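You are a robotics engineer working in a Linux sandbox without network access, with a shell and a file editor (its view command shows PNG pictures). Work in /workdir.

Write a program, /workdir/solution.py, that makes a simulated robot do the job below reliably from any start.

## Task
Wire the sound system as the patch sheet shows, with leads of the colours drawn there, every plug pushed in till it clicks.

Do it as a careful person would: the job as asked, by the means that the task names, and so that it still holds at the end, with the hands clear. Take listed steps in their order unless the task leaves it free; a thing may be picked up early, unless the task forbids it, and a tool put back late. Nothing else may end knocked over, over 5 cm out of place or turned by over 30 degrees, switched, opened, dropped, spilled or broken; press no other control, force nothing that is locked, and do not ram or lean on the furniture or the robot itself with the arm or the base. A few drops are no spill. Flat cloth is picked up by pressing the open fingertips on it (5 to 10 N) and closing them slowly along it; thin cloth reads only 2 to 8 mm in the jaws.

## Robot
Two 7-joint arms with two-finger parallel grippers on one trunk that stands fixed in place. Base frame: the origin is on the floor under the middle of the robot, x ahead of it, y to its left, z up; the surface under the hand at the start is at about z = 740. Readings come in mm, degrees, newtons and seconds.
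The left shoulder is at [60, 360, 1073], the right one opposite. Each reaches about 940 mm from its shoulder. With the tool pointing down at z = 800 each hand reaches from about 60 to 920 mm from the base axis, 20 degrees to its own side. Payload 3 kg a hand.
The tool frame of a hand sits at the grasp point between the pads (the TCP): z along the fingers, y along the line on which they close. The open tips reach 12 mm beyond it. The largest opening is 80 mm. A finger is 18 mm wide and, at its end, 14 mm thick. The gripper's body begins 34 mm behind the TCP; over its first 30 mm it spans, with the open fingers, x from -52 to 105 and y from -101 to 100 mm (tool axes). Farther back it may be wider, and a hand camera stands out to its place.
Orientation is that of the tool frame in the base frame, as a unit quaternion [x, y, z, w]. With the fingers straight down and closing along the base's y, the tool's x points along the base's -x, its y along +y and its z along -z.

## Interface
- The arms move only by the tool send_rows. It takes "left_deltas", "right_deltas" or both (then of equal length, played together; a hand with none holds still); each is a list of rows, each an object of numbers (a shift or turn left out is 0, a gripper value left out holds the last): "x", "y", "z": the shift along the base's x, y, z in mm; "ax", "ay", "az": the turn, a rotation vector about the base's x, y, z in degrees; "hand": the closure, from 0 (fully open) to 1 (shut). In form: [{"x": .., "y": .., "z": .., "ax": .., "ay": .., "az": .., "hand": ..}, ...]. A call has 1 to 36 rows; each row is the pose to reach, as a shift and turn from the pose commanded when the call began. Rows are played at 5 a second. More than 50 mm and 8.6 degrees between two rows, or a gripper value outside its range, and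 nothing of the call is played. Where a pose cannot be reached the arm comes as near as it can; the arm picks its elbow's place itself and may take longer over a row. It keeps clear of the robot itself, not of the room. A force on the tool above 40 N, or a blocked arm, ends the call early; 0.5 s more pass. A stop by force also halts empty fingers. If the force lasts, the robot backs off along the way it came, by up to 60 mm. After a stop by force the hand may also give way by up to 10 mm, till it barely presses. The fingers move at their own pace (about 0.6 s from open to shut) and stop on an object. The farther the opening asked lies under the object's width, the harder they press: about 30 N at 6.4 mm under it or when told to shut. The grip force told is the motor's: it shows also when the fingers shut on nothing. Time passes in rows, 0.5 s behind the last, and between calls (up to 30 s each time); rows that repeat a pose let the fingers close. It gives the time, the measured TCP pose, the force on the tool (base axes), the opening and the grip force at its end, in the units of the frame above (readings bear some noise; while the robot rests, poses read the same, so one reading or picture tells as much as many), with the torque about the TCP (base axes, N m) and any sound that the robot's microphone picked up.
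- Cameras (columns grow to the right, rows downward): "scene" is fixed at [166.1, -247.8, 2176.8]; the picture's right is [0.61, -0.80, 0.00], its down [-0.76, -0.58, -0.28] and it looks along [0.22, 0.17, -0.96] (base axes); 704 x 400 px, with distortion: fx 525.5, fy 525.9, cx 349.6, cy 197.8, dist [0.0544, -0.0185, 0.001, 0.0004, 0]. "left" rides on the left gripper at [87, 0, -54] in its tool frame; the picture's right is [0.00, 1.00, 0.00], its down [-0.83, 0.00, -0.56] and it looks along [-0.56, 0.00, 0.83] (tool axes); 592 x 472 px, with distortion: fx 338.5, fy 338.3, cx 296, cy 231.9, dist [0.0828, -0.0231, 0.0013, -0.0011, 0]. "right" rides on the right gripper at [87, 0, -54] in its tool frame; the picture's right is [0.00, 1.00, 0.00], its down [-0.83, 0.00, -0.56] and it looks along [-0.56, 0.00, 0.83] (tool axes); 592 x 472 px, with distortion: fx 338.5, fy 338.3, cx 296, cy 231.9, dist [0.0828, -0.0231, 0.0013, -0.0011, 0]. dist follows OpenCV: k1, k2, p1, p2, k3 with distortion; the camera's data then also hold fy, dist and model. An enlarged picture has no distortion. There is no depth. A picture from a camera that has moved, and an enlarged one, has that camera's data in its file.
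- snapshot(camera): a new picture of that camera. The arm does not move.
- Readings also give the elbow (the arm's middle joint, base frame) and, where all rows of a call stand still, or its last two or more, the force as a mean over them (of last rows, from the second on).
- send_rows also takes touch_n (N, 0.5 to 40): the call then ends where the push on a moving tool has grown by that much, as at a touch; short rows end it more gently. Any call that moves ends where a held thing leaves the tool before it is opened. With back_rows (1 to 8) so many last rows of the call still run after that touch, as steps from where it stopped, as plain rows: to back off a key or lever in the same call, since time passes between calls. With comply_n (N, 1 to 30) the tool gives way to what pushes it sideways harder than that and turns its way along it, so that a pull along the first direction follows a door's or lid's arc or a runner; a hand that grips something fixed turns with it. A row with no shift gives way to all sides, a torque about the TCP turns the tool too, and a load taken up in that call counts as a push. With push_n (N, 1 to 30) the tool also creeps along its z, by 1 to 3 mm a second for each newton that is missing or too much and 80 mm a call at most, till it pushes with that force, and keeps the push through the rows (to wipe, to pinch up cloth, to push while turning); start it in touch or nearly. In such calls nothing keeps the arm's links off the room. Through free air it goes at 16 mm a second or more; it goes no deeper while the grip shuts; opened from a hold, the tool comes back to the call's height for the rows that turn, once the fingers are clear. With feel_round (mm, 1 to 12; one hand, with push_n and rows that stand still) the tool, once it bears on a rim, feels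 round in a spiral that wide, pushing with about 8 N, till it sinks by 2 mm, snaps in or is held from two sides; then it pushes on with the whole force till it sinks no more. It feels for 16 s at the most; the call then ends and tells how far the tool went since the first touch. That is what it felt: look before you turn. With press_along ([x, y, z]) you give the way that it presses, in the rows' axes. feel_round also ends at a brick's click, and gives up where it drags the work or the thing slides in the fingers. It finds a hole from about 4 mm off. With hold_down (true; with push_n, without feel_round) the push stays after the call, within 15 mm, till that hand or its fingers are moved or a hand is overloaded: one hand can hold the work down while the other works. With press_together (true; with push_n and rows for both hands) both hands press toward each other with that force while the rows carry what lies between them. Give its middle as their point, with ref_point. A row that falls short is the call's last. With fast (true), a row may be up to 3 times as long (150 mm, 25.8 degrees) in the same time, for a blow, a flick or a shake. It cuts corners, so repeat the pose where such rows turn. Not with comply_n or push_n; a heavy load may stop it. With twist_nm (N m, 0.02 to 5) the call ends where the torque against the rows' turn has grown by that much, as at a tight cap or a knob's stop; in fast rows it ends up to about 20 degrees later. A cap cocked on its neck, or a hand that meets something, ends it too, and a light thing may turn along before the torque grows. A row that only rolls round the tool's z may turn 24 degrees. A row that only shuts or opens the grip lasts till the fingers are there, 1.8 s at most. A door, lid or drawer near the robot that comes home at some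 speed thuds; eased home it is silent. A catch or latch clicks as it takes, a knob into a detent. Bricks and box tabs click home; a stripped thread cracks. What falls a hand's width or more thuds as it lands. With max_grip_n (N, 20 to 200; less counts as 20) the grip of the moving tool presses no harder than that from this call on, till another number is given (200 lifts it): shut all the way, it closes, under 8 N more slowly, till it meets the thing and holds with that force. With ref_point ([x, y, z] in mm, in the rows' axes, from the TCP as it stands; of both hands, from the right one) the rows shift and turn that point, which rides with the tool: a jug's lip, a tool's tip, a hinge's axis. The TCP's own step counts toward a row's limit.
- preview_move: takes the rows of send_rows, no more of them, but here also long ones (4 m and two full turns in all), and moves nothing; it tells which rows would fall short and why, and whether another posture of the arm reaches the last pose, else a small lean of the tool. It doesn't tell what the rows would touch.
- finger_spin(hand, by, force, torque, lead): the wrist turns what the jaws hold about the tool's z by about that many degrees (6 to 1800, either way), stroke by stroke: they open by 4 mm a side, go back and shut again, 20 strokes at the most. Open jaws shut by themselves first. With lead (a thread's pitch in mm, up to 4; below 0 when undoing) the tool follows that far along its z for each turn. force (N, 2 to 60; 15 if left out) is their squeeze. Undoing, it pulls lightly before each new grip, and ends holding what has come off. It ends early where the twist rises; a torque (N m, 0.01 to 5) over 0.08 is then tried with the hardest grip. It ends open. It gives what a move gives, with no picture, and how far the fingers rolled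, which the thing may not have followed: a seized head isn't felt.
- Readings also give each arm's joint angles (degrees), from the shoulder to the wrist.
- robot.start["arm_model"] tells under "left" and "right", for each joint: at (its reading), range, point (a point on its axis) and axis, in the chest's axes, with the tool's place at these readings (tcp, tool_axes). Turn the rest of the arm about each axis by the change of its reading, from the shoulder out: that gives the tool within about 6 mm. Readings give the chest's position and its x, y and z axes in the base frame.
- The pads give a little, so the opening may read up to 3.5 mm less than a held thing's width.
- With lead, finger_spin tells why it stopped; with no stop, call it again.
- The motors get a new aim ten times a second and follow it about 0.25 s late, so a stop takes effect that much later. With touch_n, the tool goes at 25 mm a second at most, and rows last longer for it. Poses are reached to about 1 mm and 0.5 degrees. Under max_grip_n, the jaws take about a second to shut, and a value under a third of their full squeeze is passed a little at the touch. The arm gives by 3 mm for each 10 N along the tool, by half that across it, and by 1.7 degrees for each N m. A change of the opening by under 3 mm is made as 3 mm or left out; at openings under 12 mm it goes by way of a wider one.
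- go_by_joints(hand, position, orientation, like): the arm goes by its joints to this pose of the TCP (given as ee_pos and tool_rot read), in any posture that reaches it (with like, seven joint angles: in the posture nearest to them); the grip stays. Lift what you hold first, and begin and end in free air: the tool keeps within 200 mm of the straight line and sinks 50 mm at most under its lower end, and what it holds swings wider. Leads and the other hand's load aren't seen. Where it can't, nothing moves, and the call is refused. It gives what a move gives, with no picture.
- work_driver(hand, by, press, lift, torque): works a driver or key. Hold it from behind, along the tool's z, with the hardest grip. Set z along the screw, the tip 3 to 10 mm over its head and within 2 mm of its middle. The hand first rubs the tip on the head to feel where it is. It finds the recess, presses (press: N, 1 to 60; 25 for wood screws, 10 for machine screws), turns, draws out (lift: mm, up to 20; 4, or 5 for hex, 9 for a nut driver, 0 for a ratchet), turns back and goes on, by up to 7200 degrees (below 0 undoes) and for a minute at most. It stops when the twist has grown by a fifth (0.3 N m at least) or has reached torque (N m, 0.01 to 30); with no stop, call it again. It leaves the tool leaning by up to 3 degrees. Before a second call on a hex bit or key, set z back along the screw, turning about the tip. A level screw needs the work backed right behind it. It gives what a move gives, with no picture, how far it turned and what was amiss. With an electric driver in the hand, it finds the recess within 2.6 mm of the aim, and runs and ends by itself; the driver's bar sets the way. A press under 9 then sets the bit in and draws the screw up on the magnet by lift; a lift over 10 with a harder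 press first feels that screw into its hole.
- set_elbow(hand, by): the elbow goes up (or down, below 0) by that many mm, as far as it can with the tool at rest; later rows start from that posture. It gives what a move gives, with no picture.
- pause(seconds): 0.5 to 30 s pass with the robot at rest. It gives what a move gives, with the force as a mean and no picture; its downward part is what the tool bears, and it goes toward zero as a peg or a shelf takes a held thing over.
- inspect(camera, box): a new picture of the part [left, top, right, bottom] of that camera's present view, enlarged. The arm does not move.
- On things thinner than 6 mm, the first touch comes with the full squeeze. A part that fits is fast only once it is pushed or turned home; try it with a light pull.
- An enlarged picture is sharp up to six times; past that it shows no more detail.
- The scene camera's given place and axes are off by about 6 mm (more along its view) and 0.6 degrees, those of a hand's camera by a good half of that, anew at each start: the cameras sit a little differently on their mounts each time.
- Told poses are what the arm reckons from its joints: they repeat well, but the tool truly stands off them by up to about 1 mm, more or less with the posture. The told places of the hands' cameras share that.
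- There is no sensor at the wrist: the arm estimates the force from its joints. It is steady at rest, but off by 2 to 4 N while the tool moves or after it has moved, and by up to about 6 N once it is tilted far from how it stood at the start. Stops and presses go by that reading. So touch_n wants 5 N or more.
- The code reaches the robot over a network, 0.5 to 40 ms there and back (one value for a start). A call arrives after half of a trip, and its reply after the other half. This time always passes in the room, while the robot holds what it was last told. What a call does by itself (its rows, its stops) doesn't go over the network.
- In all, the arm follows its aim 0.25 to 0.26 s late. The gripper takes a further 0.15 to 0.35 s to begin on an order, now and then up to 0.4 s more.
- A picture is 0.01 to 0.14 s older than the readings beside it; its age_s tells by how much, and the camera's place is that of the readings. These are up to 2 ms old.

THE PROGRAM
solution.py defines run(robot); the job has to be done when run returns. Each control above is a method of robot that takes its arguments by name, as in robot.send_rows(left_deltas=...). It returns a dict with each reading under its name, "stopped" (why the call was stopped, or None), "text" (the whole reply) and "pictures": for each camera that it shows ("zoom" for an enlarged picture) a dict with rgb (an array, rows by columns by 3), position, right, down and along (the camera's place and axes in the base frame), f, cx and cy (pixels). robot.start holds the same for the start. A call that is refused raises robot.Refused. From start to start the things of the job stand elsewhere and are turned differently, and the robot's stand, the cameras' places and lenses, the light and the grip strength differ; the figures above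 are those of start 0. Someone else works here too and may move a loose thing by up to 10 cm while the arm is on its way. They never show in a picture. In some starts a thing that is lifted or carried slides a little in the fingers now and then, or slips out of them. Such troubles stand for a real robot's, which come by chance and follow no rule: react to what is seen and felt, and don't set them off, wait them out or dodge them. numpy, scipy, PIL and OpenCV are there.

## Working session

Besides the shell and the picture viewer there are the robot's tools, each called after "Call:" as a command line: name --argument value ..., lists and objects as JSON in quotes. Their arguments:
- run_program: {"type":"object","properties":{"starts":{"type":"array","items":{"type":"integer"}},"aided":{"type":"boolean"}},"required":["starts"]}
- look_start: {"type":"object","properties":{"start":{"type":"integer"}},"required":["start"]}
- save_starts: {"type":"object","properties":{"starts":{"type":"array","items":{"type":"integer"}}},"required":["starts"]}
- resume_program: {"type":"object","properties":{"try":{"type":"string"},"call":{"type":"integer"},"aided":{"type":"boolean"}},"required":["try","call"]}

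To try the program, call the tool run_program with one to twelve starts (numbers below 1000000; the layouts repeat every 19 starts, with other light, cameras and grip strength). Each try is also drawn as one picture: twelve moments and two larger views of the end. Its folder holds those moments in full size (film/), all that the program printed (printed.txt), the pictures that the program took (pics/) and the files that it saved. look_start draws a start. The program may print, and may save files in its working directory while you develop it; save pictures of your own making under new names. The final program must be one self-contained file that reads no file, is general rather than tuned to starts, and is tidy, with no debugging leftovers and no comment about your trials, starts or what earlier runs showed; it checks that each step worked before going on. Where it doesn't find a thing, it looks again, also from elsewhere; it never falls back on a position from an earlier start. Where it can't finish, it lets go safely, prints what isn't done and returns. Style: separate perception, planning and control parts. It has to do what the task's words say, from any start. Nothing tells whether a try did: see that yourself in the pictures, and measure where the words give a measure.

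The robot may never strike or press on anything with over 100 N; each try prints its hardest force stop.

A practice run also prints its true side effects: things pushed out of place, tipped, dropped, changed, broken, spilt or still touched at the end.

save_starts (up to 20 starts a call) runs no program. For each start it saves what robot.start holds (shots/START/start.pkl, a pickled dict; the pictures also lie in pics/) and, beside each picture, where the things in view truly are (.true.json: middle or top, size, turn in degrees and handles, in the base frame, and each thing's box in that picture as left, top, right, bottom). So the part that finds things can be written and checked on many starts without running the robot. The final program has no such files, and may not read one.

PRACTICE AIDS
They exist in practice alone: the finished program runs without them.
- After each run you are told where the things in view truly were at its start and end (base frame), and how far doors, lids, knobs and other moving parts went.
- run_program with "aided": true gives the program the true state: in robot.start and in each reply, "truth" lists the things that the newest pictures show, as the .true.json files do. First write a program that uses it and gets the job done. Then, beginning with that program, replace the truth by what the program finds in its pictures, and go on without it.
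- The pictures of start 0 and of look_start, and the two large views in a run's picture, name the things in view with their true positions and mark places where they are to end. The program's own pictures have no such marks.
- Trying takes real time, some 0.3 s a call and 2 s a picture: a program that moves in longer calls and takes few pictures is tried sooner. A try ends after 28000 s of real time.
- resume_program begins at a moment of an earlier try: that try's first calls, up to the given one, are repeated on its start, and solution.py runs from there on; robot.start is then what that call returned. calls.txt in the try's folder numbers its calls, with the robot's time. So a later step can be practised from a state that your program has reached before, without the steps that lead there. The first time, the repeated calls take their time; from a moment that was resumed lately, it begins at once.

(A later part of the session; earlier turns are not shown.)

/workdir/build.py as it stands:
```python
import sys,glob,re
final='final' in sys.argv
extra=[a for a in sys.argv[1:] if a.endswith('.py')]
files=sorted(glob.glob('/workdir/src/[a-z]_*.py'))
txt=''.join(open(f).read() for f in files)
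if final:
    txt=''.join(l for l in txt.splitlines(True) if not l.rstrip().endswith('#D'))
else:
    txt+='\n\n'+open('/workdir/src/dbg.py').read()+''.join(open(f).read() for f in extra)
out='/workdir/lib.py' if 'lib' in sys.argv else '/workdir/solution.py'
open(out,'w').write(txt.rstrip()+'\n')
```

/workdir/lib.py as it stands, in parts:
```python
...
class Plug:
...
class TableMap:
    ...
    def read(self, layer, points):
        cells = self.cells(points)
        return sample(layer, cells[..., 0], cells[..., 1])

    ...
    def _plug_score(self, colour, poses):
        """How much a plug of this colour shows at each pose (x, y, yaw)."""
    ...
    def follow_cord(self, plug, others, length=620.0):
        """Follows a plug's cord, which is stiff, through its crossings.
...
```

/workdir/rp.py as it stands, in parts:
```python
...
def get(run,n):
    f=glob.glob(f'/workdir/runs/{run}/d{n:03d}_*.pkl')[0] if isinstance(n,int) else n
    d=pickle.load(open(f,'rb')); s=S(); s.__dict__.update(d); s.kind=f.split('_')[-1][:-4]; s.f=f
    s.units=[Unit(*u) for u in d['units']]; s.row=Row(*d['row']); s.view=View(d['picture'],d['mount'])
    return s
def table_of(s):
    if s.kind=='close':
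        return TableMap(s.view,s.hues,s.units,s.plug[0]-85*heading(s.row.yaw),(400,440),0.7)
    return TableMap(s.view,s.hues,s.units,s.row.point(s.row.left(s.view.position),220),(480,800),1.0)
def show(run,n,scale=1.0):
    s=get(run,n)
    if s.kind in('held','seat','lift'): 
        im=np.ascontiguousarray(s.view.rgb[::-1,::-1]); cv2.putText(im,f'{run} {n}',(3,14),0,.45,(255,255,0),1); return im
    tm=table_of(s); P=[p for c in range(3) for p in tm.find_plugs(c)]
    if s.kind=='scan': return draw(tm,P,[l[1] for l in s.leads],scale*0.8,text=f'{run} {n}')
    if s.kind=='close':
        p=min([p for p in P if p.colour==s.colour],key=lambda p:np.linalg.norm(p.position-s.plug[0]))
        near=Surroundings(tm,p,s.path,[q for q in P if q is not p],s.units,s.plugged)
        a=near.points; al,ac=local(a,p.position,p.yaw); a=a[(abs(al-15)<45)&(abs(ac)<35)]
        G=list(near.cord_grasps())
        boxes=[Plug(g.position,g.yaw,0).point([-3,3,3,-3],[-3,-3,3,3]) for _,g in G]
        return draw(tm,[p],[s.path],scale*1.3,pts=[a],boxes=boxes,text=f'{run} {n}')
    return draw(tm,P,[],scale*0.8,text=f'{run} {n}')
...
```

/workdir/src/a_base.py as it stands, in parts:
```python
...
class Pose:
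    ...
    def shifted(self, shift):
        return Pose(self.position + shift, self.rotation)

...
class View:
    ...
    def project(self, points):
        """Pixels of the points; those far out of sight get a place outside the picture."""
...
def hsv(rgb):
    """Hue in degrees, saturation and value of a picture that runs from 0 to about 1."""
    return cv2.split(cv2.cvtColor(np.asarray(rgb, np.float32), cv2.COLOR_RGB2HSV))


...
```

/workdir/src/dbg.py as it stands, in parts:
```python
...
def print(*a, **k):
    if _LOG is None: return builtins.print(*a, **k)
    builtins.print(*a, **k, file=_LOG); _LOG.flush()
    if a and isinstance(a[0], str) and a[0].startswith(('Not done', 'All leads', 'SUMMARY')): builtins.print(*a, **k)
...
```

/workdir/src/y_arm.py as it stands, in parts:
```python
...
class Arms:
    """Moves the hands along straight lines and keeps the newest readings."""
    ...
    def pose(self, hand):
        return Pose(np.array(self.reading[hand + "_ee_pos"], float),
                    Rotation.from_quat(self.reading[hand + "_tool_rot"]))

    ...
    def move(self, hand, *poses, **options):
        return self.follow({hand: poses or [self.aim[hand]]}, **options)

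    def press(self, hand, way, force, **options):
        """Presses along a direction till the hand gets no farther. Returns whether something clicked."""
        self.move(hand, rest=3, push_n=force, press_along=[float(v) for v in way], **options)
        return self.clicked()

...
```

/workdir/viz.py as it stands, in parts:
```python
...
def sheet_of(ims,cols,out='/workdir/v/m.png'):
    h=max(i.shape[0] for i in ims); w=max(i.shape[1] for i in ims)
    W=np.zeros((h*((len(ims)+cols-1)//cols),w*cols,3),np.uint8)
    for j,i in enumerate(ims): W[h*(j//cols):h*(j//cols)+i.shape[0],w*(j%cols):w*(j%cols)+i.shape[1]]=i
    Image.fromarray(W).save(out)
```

View /workdir/v/m.png

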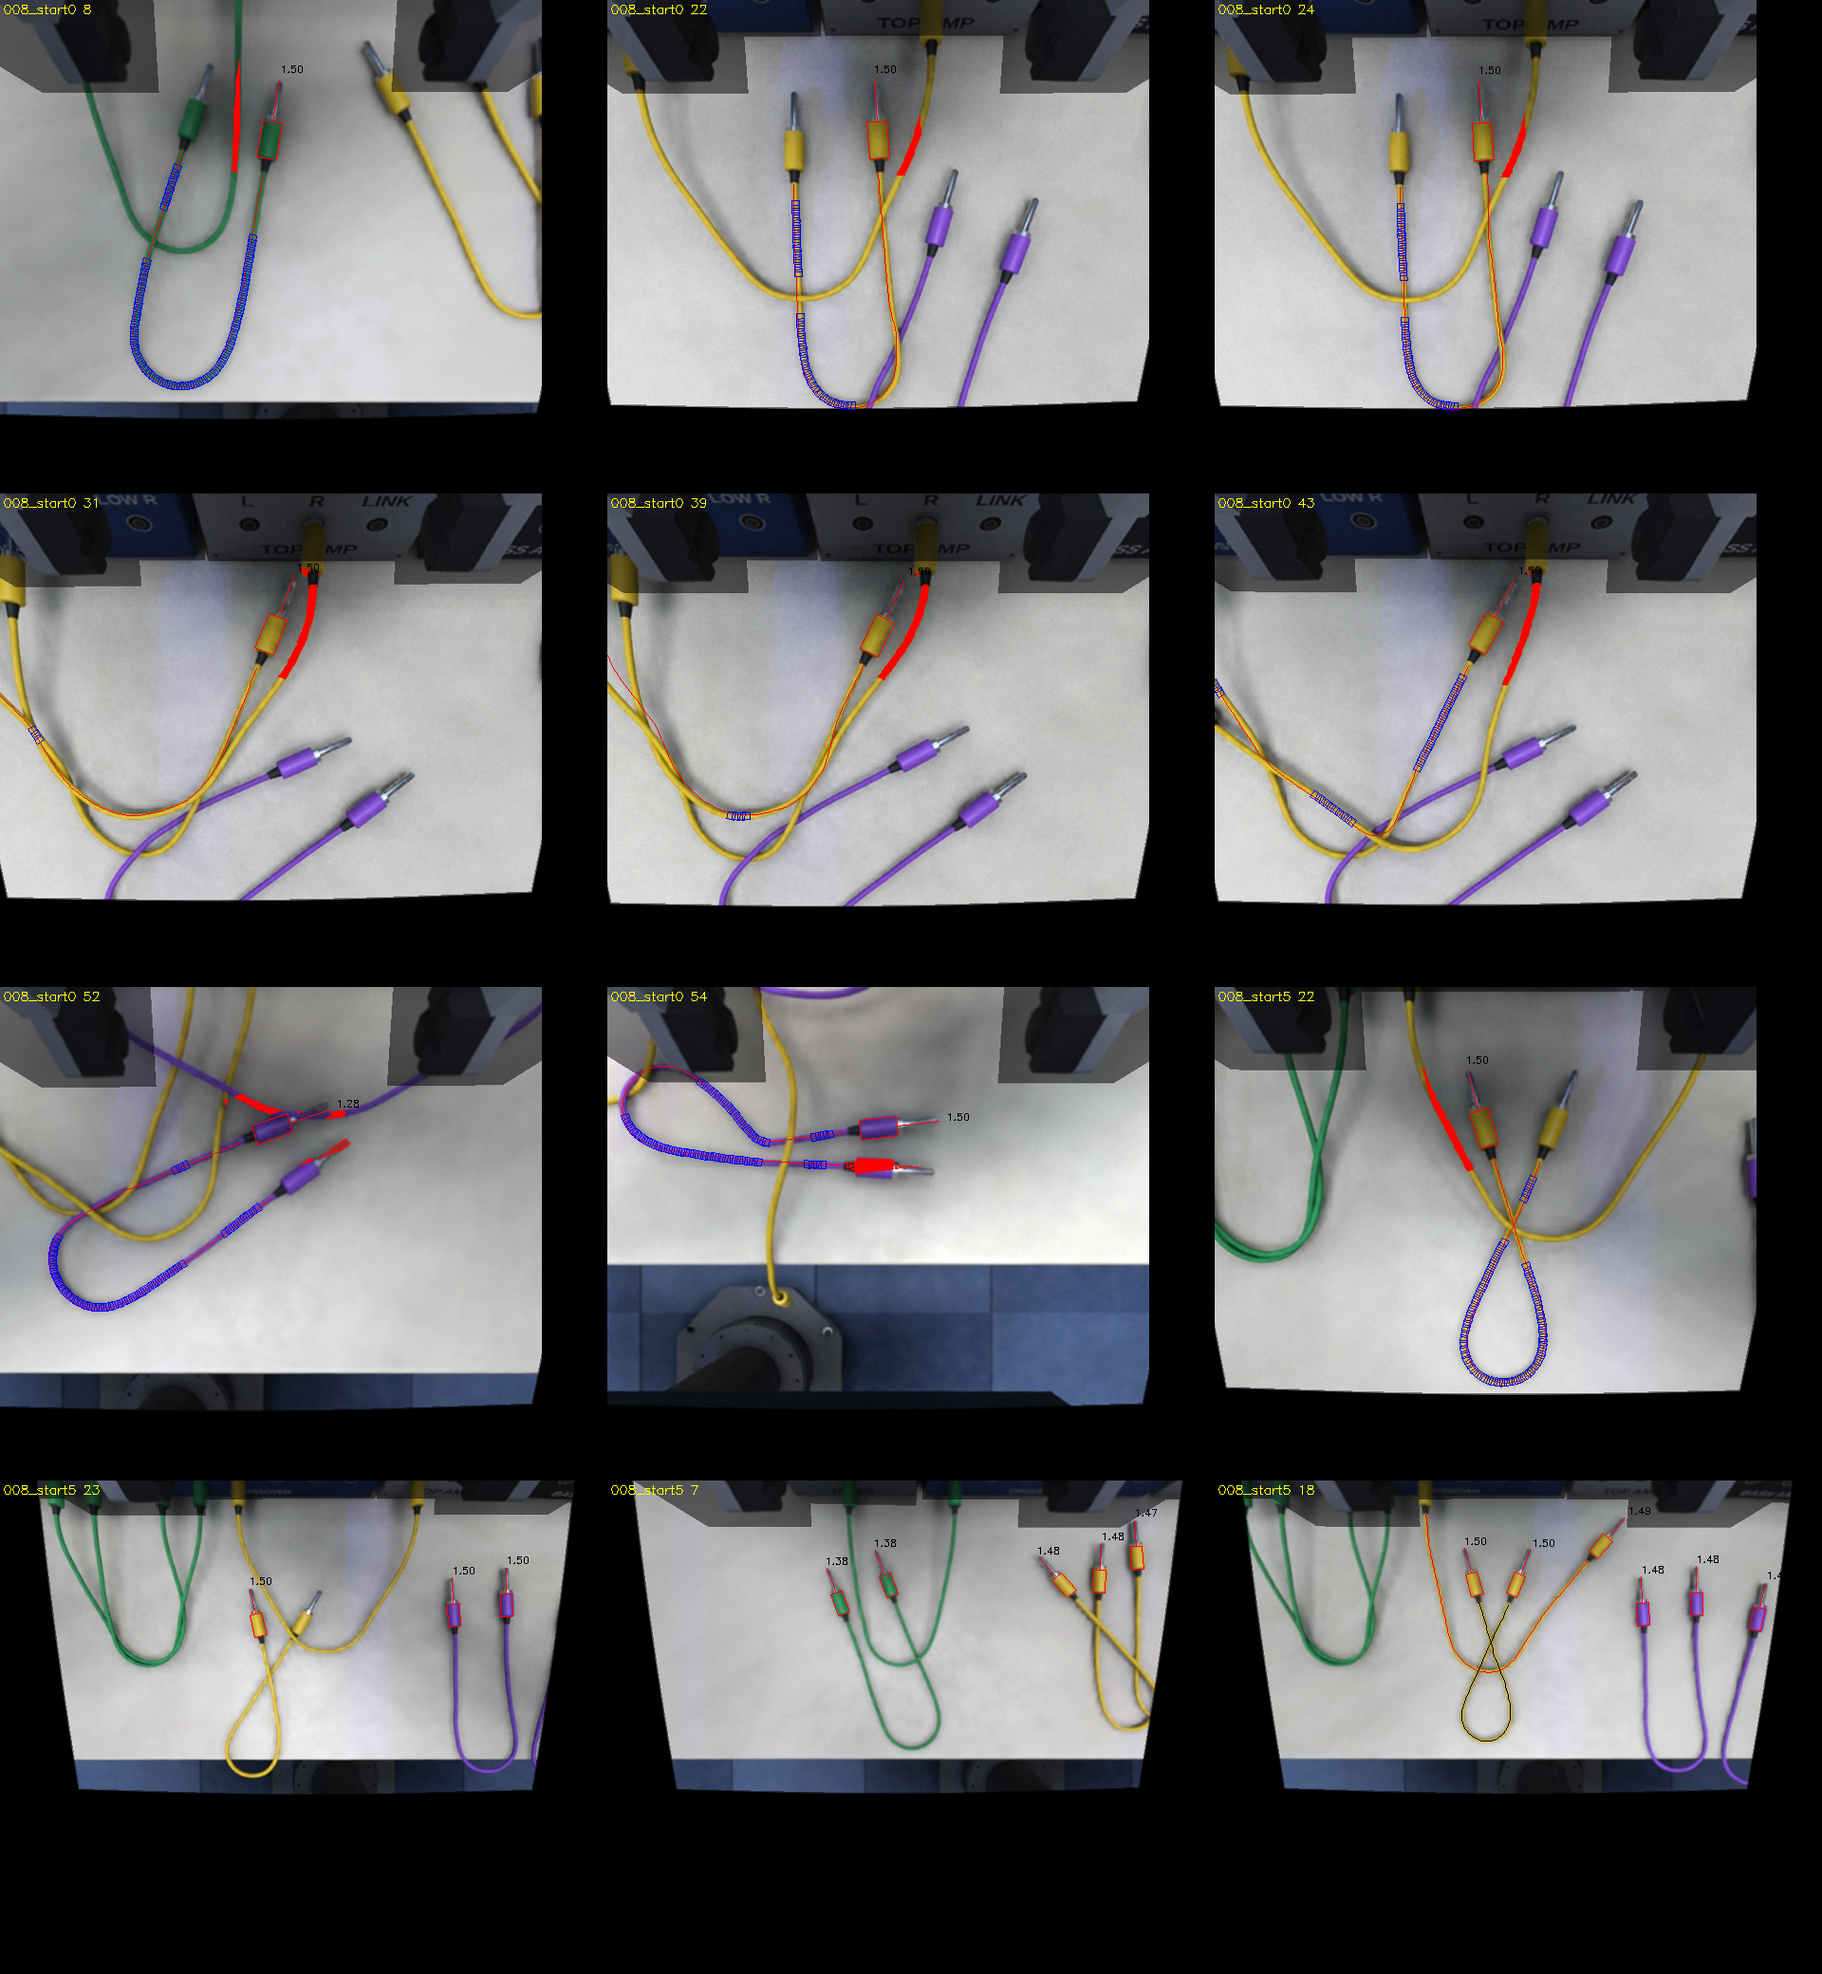

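```bash
cd /workdir && grep -n -E ' (175|180|181)\.[0-9] s' runs/008_start0/calls.txt; cat > t_exp.py <<'EOF'


def run(robot):
    arms = Arms(robot)
    h = 'left'
    def tr():
        r = robot.snapshot(camera=h)
        builtins.print([(t['centre'], t.get('yaw'), t.get('tilt')) for t in r['truth'] if t['name'] == 'jack plug' and abs(t['centre'][1] + 6) < 15 and t['centre'][2] > 770])
    tr()
    way = np.array([1., 0, 0])
    try:
        c = arms.press(h, way, 25., comply_n=2.0)
    except robot.Refused as e:
        builtins.print('refused', e); c = False
    tr()
    if not c:
        here = arms.aim[h]
        ring = [here.shifted([0, r * np.cos(a), r * np.sin(a)]) for a, r in zip(np.linspace(0, 4 * np.pi, 17), np.linspace(1, 3, 17))]
        arms.move(h, *ring, here, push_n=20., press_along=[1., 0, 0])
        tr()
    builtins.print(open('log.txt').read())
EOF
python3 build.py t_exp.py
```

```text
119:119 175.8 s send_rows
120:120 175.8 s snapshot
121:121 180.4 s send_rows
122:122 181.7 s send_rows
```

Call:
resume_program --try "008_start0" --call 121 --aided true

```text
start 0: the program ran to its end; ended at 186 s after 5 calls; force stops 1, the hardest at 40 N; side effects: pa yellow a is still touched; picture: runs/009_start0/film.png
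truly, at the start (base frame, mm): jack lead middle [399.0, 239.0, 745.0]; jack plug middle [544.0, 281.0, 748.0], turned -86.0 degrees; jack plug middle [530.0, 215.0, 748.0], turned -82.0 degrees; jack lead middle [378.0, 160.0, 745.0]; jack plug middle [510.0, 167.0, 748.0], turned -104.0 degrees; jack plug middle [517.0, 103.0, 748.0], turned -102.0 degrees; jack lead middle [444.0, -84.0, 743.0]; jack plug middle [554.0, 11.0, 748.0], turned -61.0 degrees; jack plug middle [580.0, -52.0, 748.0], turned -64.0 degrees; jack lead middle [419.0, -157.0, 746.0]; jack plug middle [553.0, -115.0, 748.0], turned -88.0 degrees; jack plug middle [562.0, -182.0, 748.0], turned -87.0 degrees; jack lead middle [350.0, -220.0, 745.0]; jack plug middle [492.0, -235.0, 748.0], turned -106.0 degrees; jack plug middle [469.0, -298.0, 748.0], turned -111.0 degrees; jack lead middle [428.0, -460.0, 743.0]
truly, at the end (base frame, mm): jack lead middle [499.0, 189.0, 764.0]; jack plug middle [634.0, 250.0, 786.0], turned -90.0 degrees; jack lead middle [499.0, 147.0, 765.0]; jack plug middle [634.0, 205.0, 786.0], turned -90.0 degrees; jack plug middle [634.0, 83.0, 786.0], turned -90.0 degrees; jack lead middle [483.0, -28.0, 754.0]; jack plug middle [633.0, -7.0, 786.0], turned -90.0 degrees; jack plug middle [604.0, -58.0, 748.0], turned -80.0 degrees; jack lead middle [420.0, -156.0, 745.0]; jack plug middle [553.0, -114.0, 748.0], turned -90.0 degrees; jack plug middle [562.0, -182.0, 748.0], turned -87.0 degrees; jack lead middle [350.0, -220.0, 745.0]; jack plug middle [492.0, -235.0, 748.0], turned -106.0 degrees; jack plug middle [469.0, -297.0, 748.0], turned -111.0 degrees; jack lead middle [428.0, -460.0, 743.0]; jack plug middle [566.0, -423.0, 748.0], turned -89.0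 degrees
[([615.0, -7.0, 785.0], -90.0, 93)]
[([615.0, -7.0, 785.0], -90.0, 93)]
[([633.0, -7.0, 786.0], -90.0, 91)]
   t181.8 l n4 [602.6  -6.7 790.2] e[ 0.3 -0.1 -0.1] r[ 0.1  0.6 -0.1] F[-22.3, -1.3, 2.6] w14.8 j[23, 41, 12, 107, -31, 27, 58] {'push_n': 25.0, 'comply_n': 2.0} ['stops so far: 1, the hardest at 40 N']
   t185.9 l n18 [602.9  -6.8 790.1] e[18.1  0.1  1.8] r[ 0.  -0.3 -0.1] F[-19.0, -0.5, 5.0] w14.4 j[22, 42, 12, 104, -31, 28, 56] {'push_n': 20.0} ['heard: snap', 'stops so far: 1, the hardest at 40 N']
```

```bash
cd /workdir && cat > t3.py <<'EOF'
from rp import *
ims=[]
for run,ns in (('008_start0',(3,11,17,20,47,60)),('008_start5',(3,6,11,14,17,20))):
    for n in ns:
        s=get(run,n); im=s.view.rgb[::-1,::-1]
        c=s.view.project(s.pose[0]); x=int(591-c[0])
        im=cv2.resize(np.ascontiguousarray(im[0:230,x-75:x+75]),None,fx=2,fy=2,interpolation=cv2.INTER_CUBIC)
        cv2.putText(im,f'{run} {n}',(3,450),0,.45,(255,0,0),1); ims.append(im)
sheet_of(ims,6)
EOF
python3 t3.py
```

```text
(no output)
```

View /workdir/v/m.png

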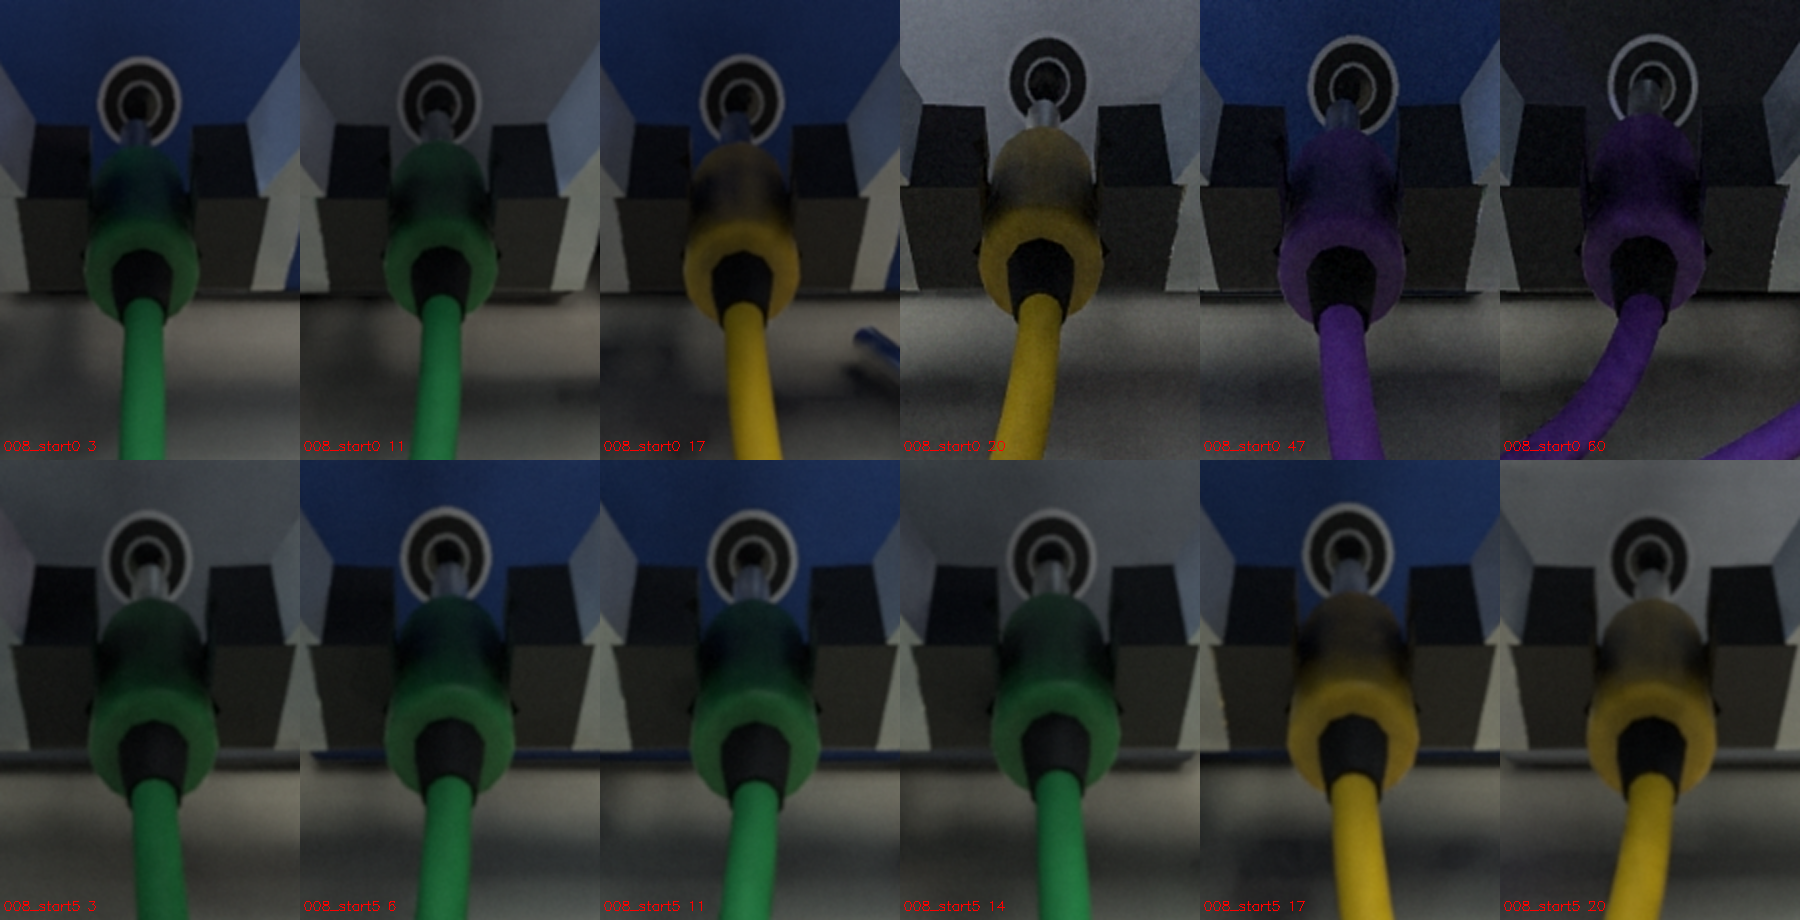

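```bash
cd /workdir && cat > t3.py <<'EOF'
from rp import *
ims=[]
for run,n in (('008_start5',7),('008_start0',7),('008_start0',51),('008_start0',52),('008_start5',23)):
    s=get(run,n); tm=table_of(s)
    h,sat,v=hsv(cv2.GaussianBlur(tm.image,(0,0),0.7/tm.step))
    if s.kind=='scan' and s.ends and n!=23:
        arr,op=tm.follow_cord(Plug(s.ends[0][0],s.ends[0][1],s.colour),[])
        print(run,n,'sat on cord',np.percentile(tm.read(sat,op[None,:40])[0],[10,50,90]),'hue',np.percentile(tm.read(h,op[None,:40])[0],[10,50,90]),'val',np.percentile(tm.read(v,op[None,:40])[0],[10,50,90]))
    print(' table sat',np.percentile(sat[tm.seen&(v>0.6)],[50,80,90,95]))
    im=np.clip(sat*400,0,255).astype(np.uint8)[::-1,::-1]; ims.append(np.dstack([im]*3))
s=get('008_start5',23); tm=table_of(s)
poses=np.array([(x,y,a) for x in np.arange(460,485.) for y in np.arange(100,125.) for a in range(-180,180,4)])
sc=tm._plug_score(1,poses); k=np.argsort(-sc)[:3]; print(poses[k],sc[k])
m=np.abs(poses[:,2])<60; k=np.argsort(-sc*m)[:2]; print(poses[k],sc[k])
sheet_of(ims,3)
EOF
python3 t3.py
```

```text
008_start5 7 sat on cord [0.41 0.43 0.46] hue [140.85 141.55 143.07] val [0.66 0.7  0.72]
 table sat [0.01 0.02 0.04 0.38]
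008_start0 7 sat on cord [0.47 0.49 0.5 ] hue [142.17 142.86 143.88] val [0.66 0.7  0.72]
 table sat [0.01 0.02 0.05 0.29]
008_start0 51 sat on cord [0.56 0.57 0.58] hue [263.93 264.54 265.04] val [0.9  0.93 0.97]
 table sat [0.01 0.02 0.05 0.33]
 table sat [0.01 0.03 0.1  0.36]
 table sat [0.01 0.04 0.13 0.46]Traceback (most recent call last):
  File "/workdir/t3.py", line 13, in <module>
    sc=tm._plug_score(1,poses); k=np.argsort(-sc)[:3]; print(poses[k],sc[k])
  File "/workdir/lib.py", line 594, in _plug_score
    barrel = 0.4 * mean(own, self.BARREL) + 0.6 * np.minimum(mean(self.coloured, self.BARREL),
                   ~~~~^^^^^^^^^^^^^^^^^^
  File "/workdir/lib.py", line 591, in mean
    return self.read(layer, points).mean(1)
           ~~~~~~~~~^^^^^^^^^^^^^^^
  File "/workdir/lib.py", line 568, in read
    return sample(layer, cells[..., 0], cells[..., 1])
  File "/workdir/lib.py", line 217, in sample
    return cv2.remap(image, *places, cv2.INTER_LINEAR).reshape(shape + image.shape[2:])
           ~~~~~~~~~^^^^^^^^^^^^^^^^^^^^^^^^^^^^^^^^^^
cv2.error: OpenCV(4.12.0) /io/opencv/modules/imgproc/src/imgwarp.cpp:1713: error: (-215:Assertion failed) dst.cols < SHRT_MAX && dst.rows < SHRT_MAX && src.cols < SHRT_MAX && src.rows < SHRT_MAX in function 'remap'
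```

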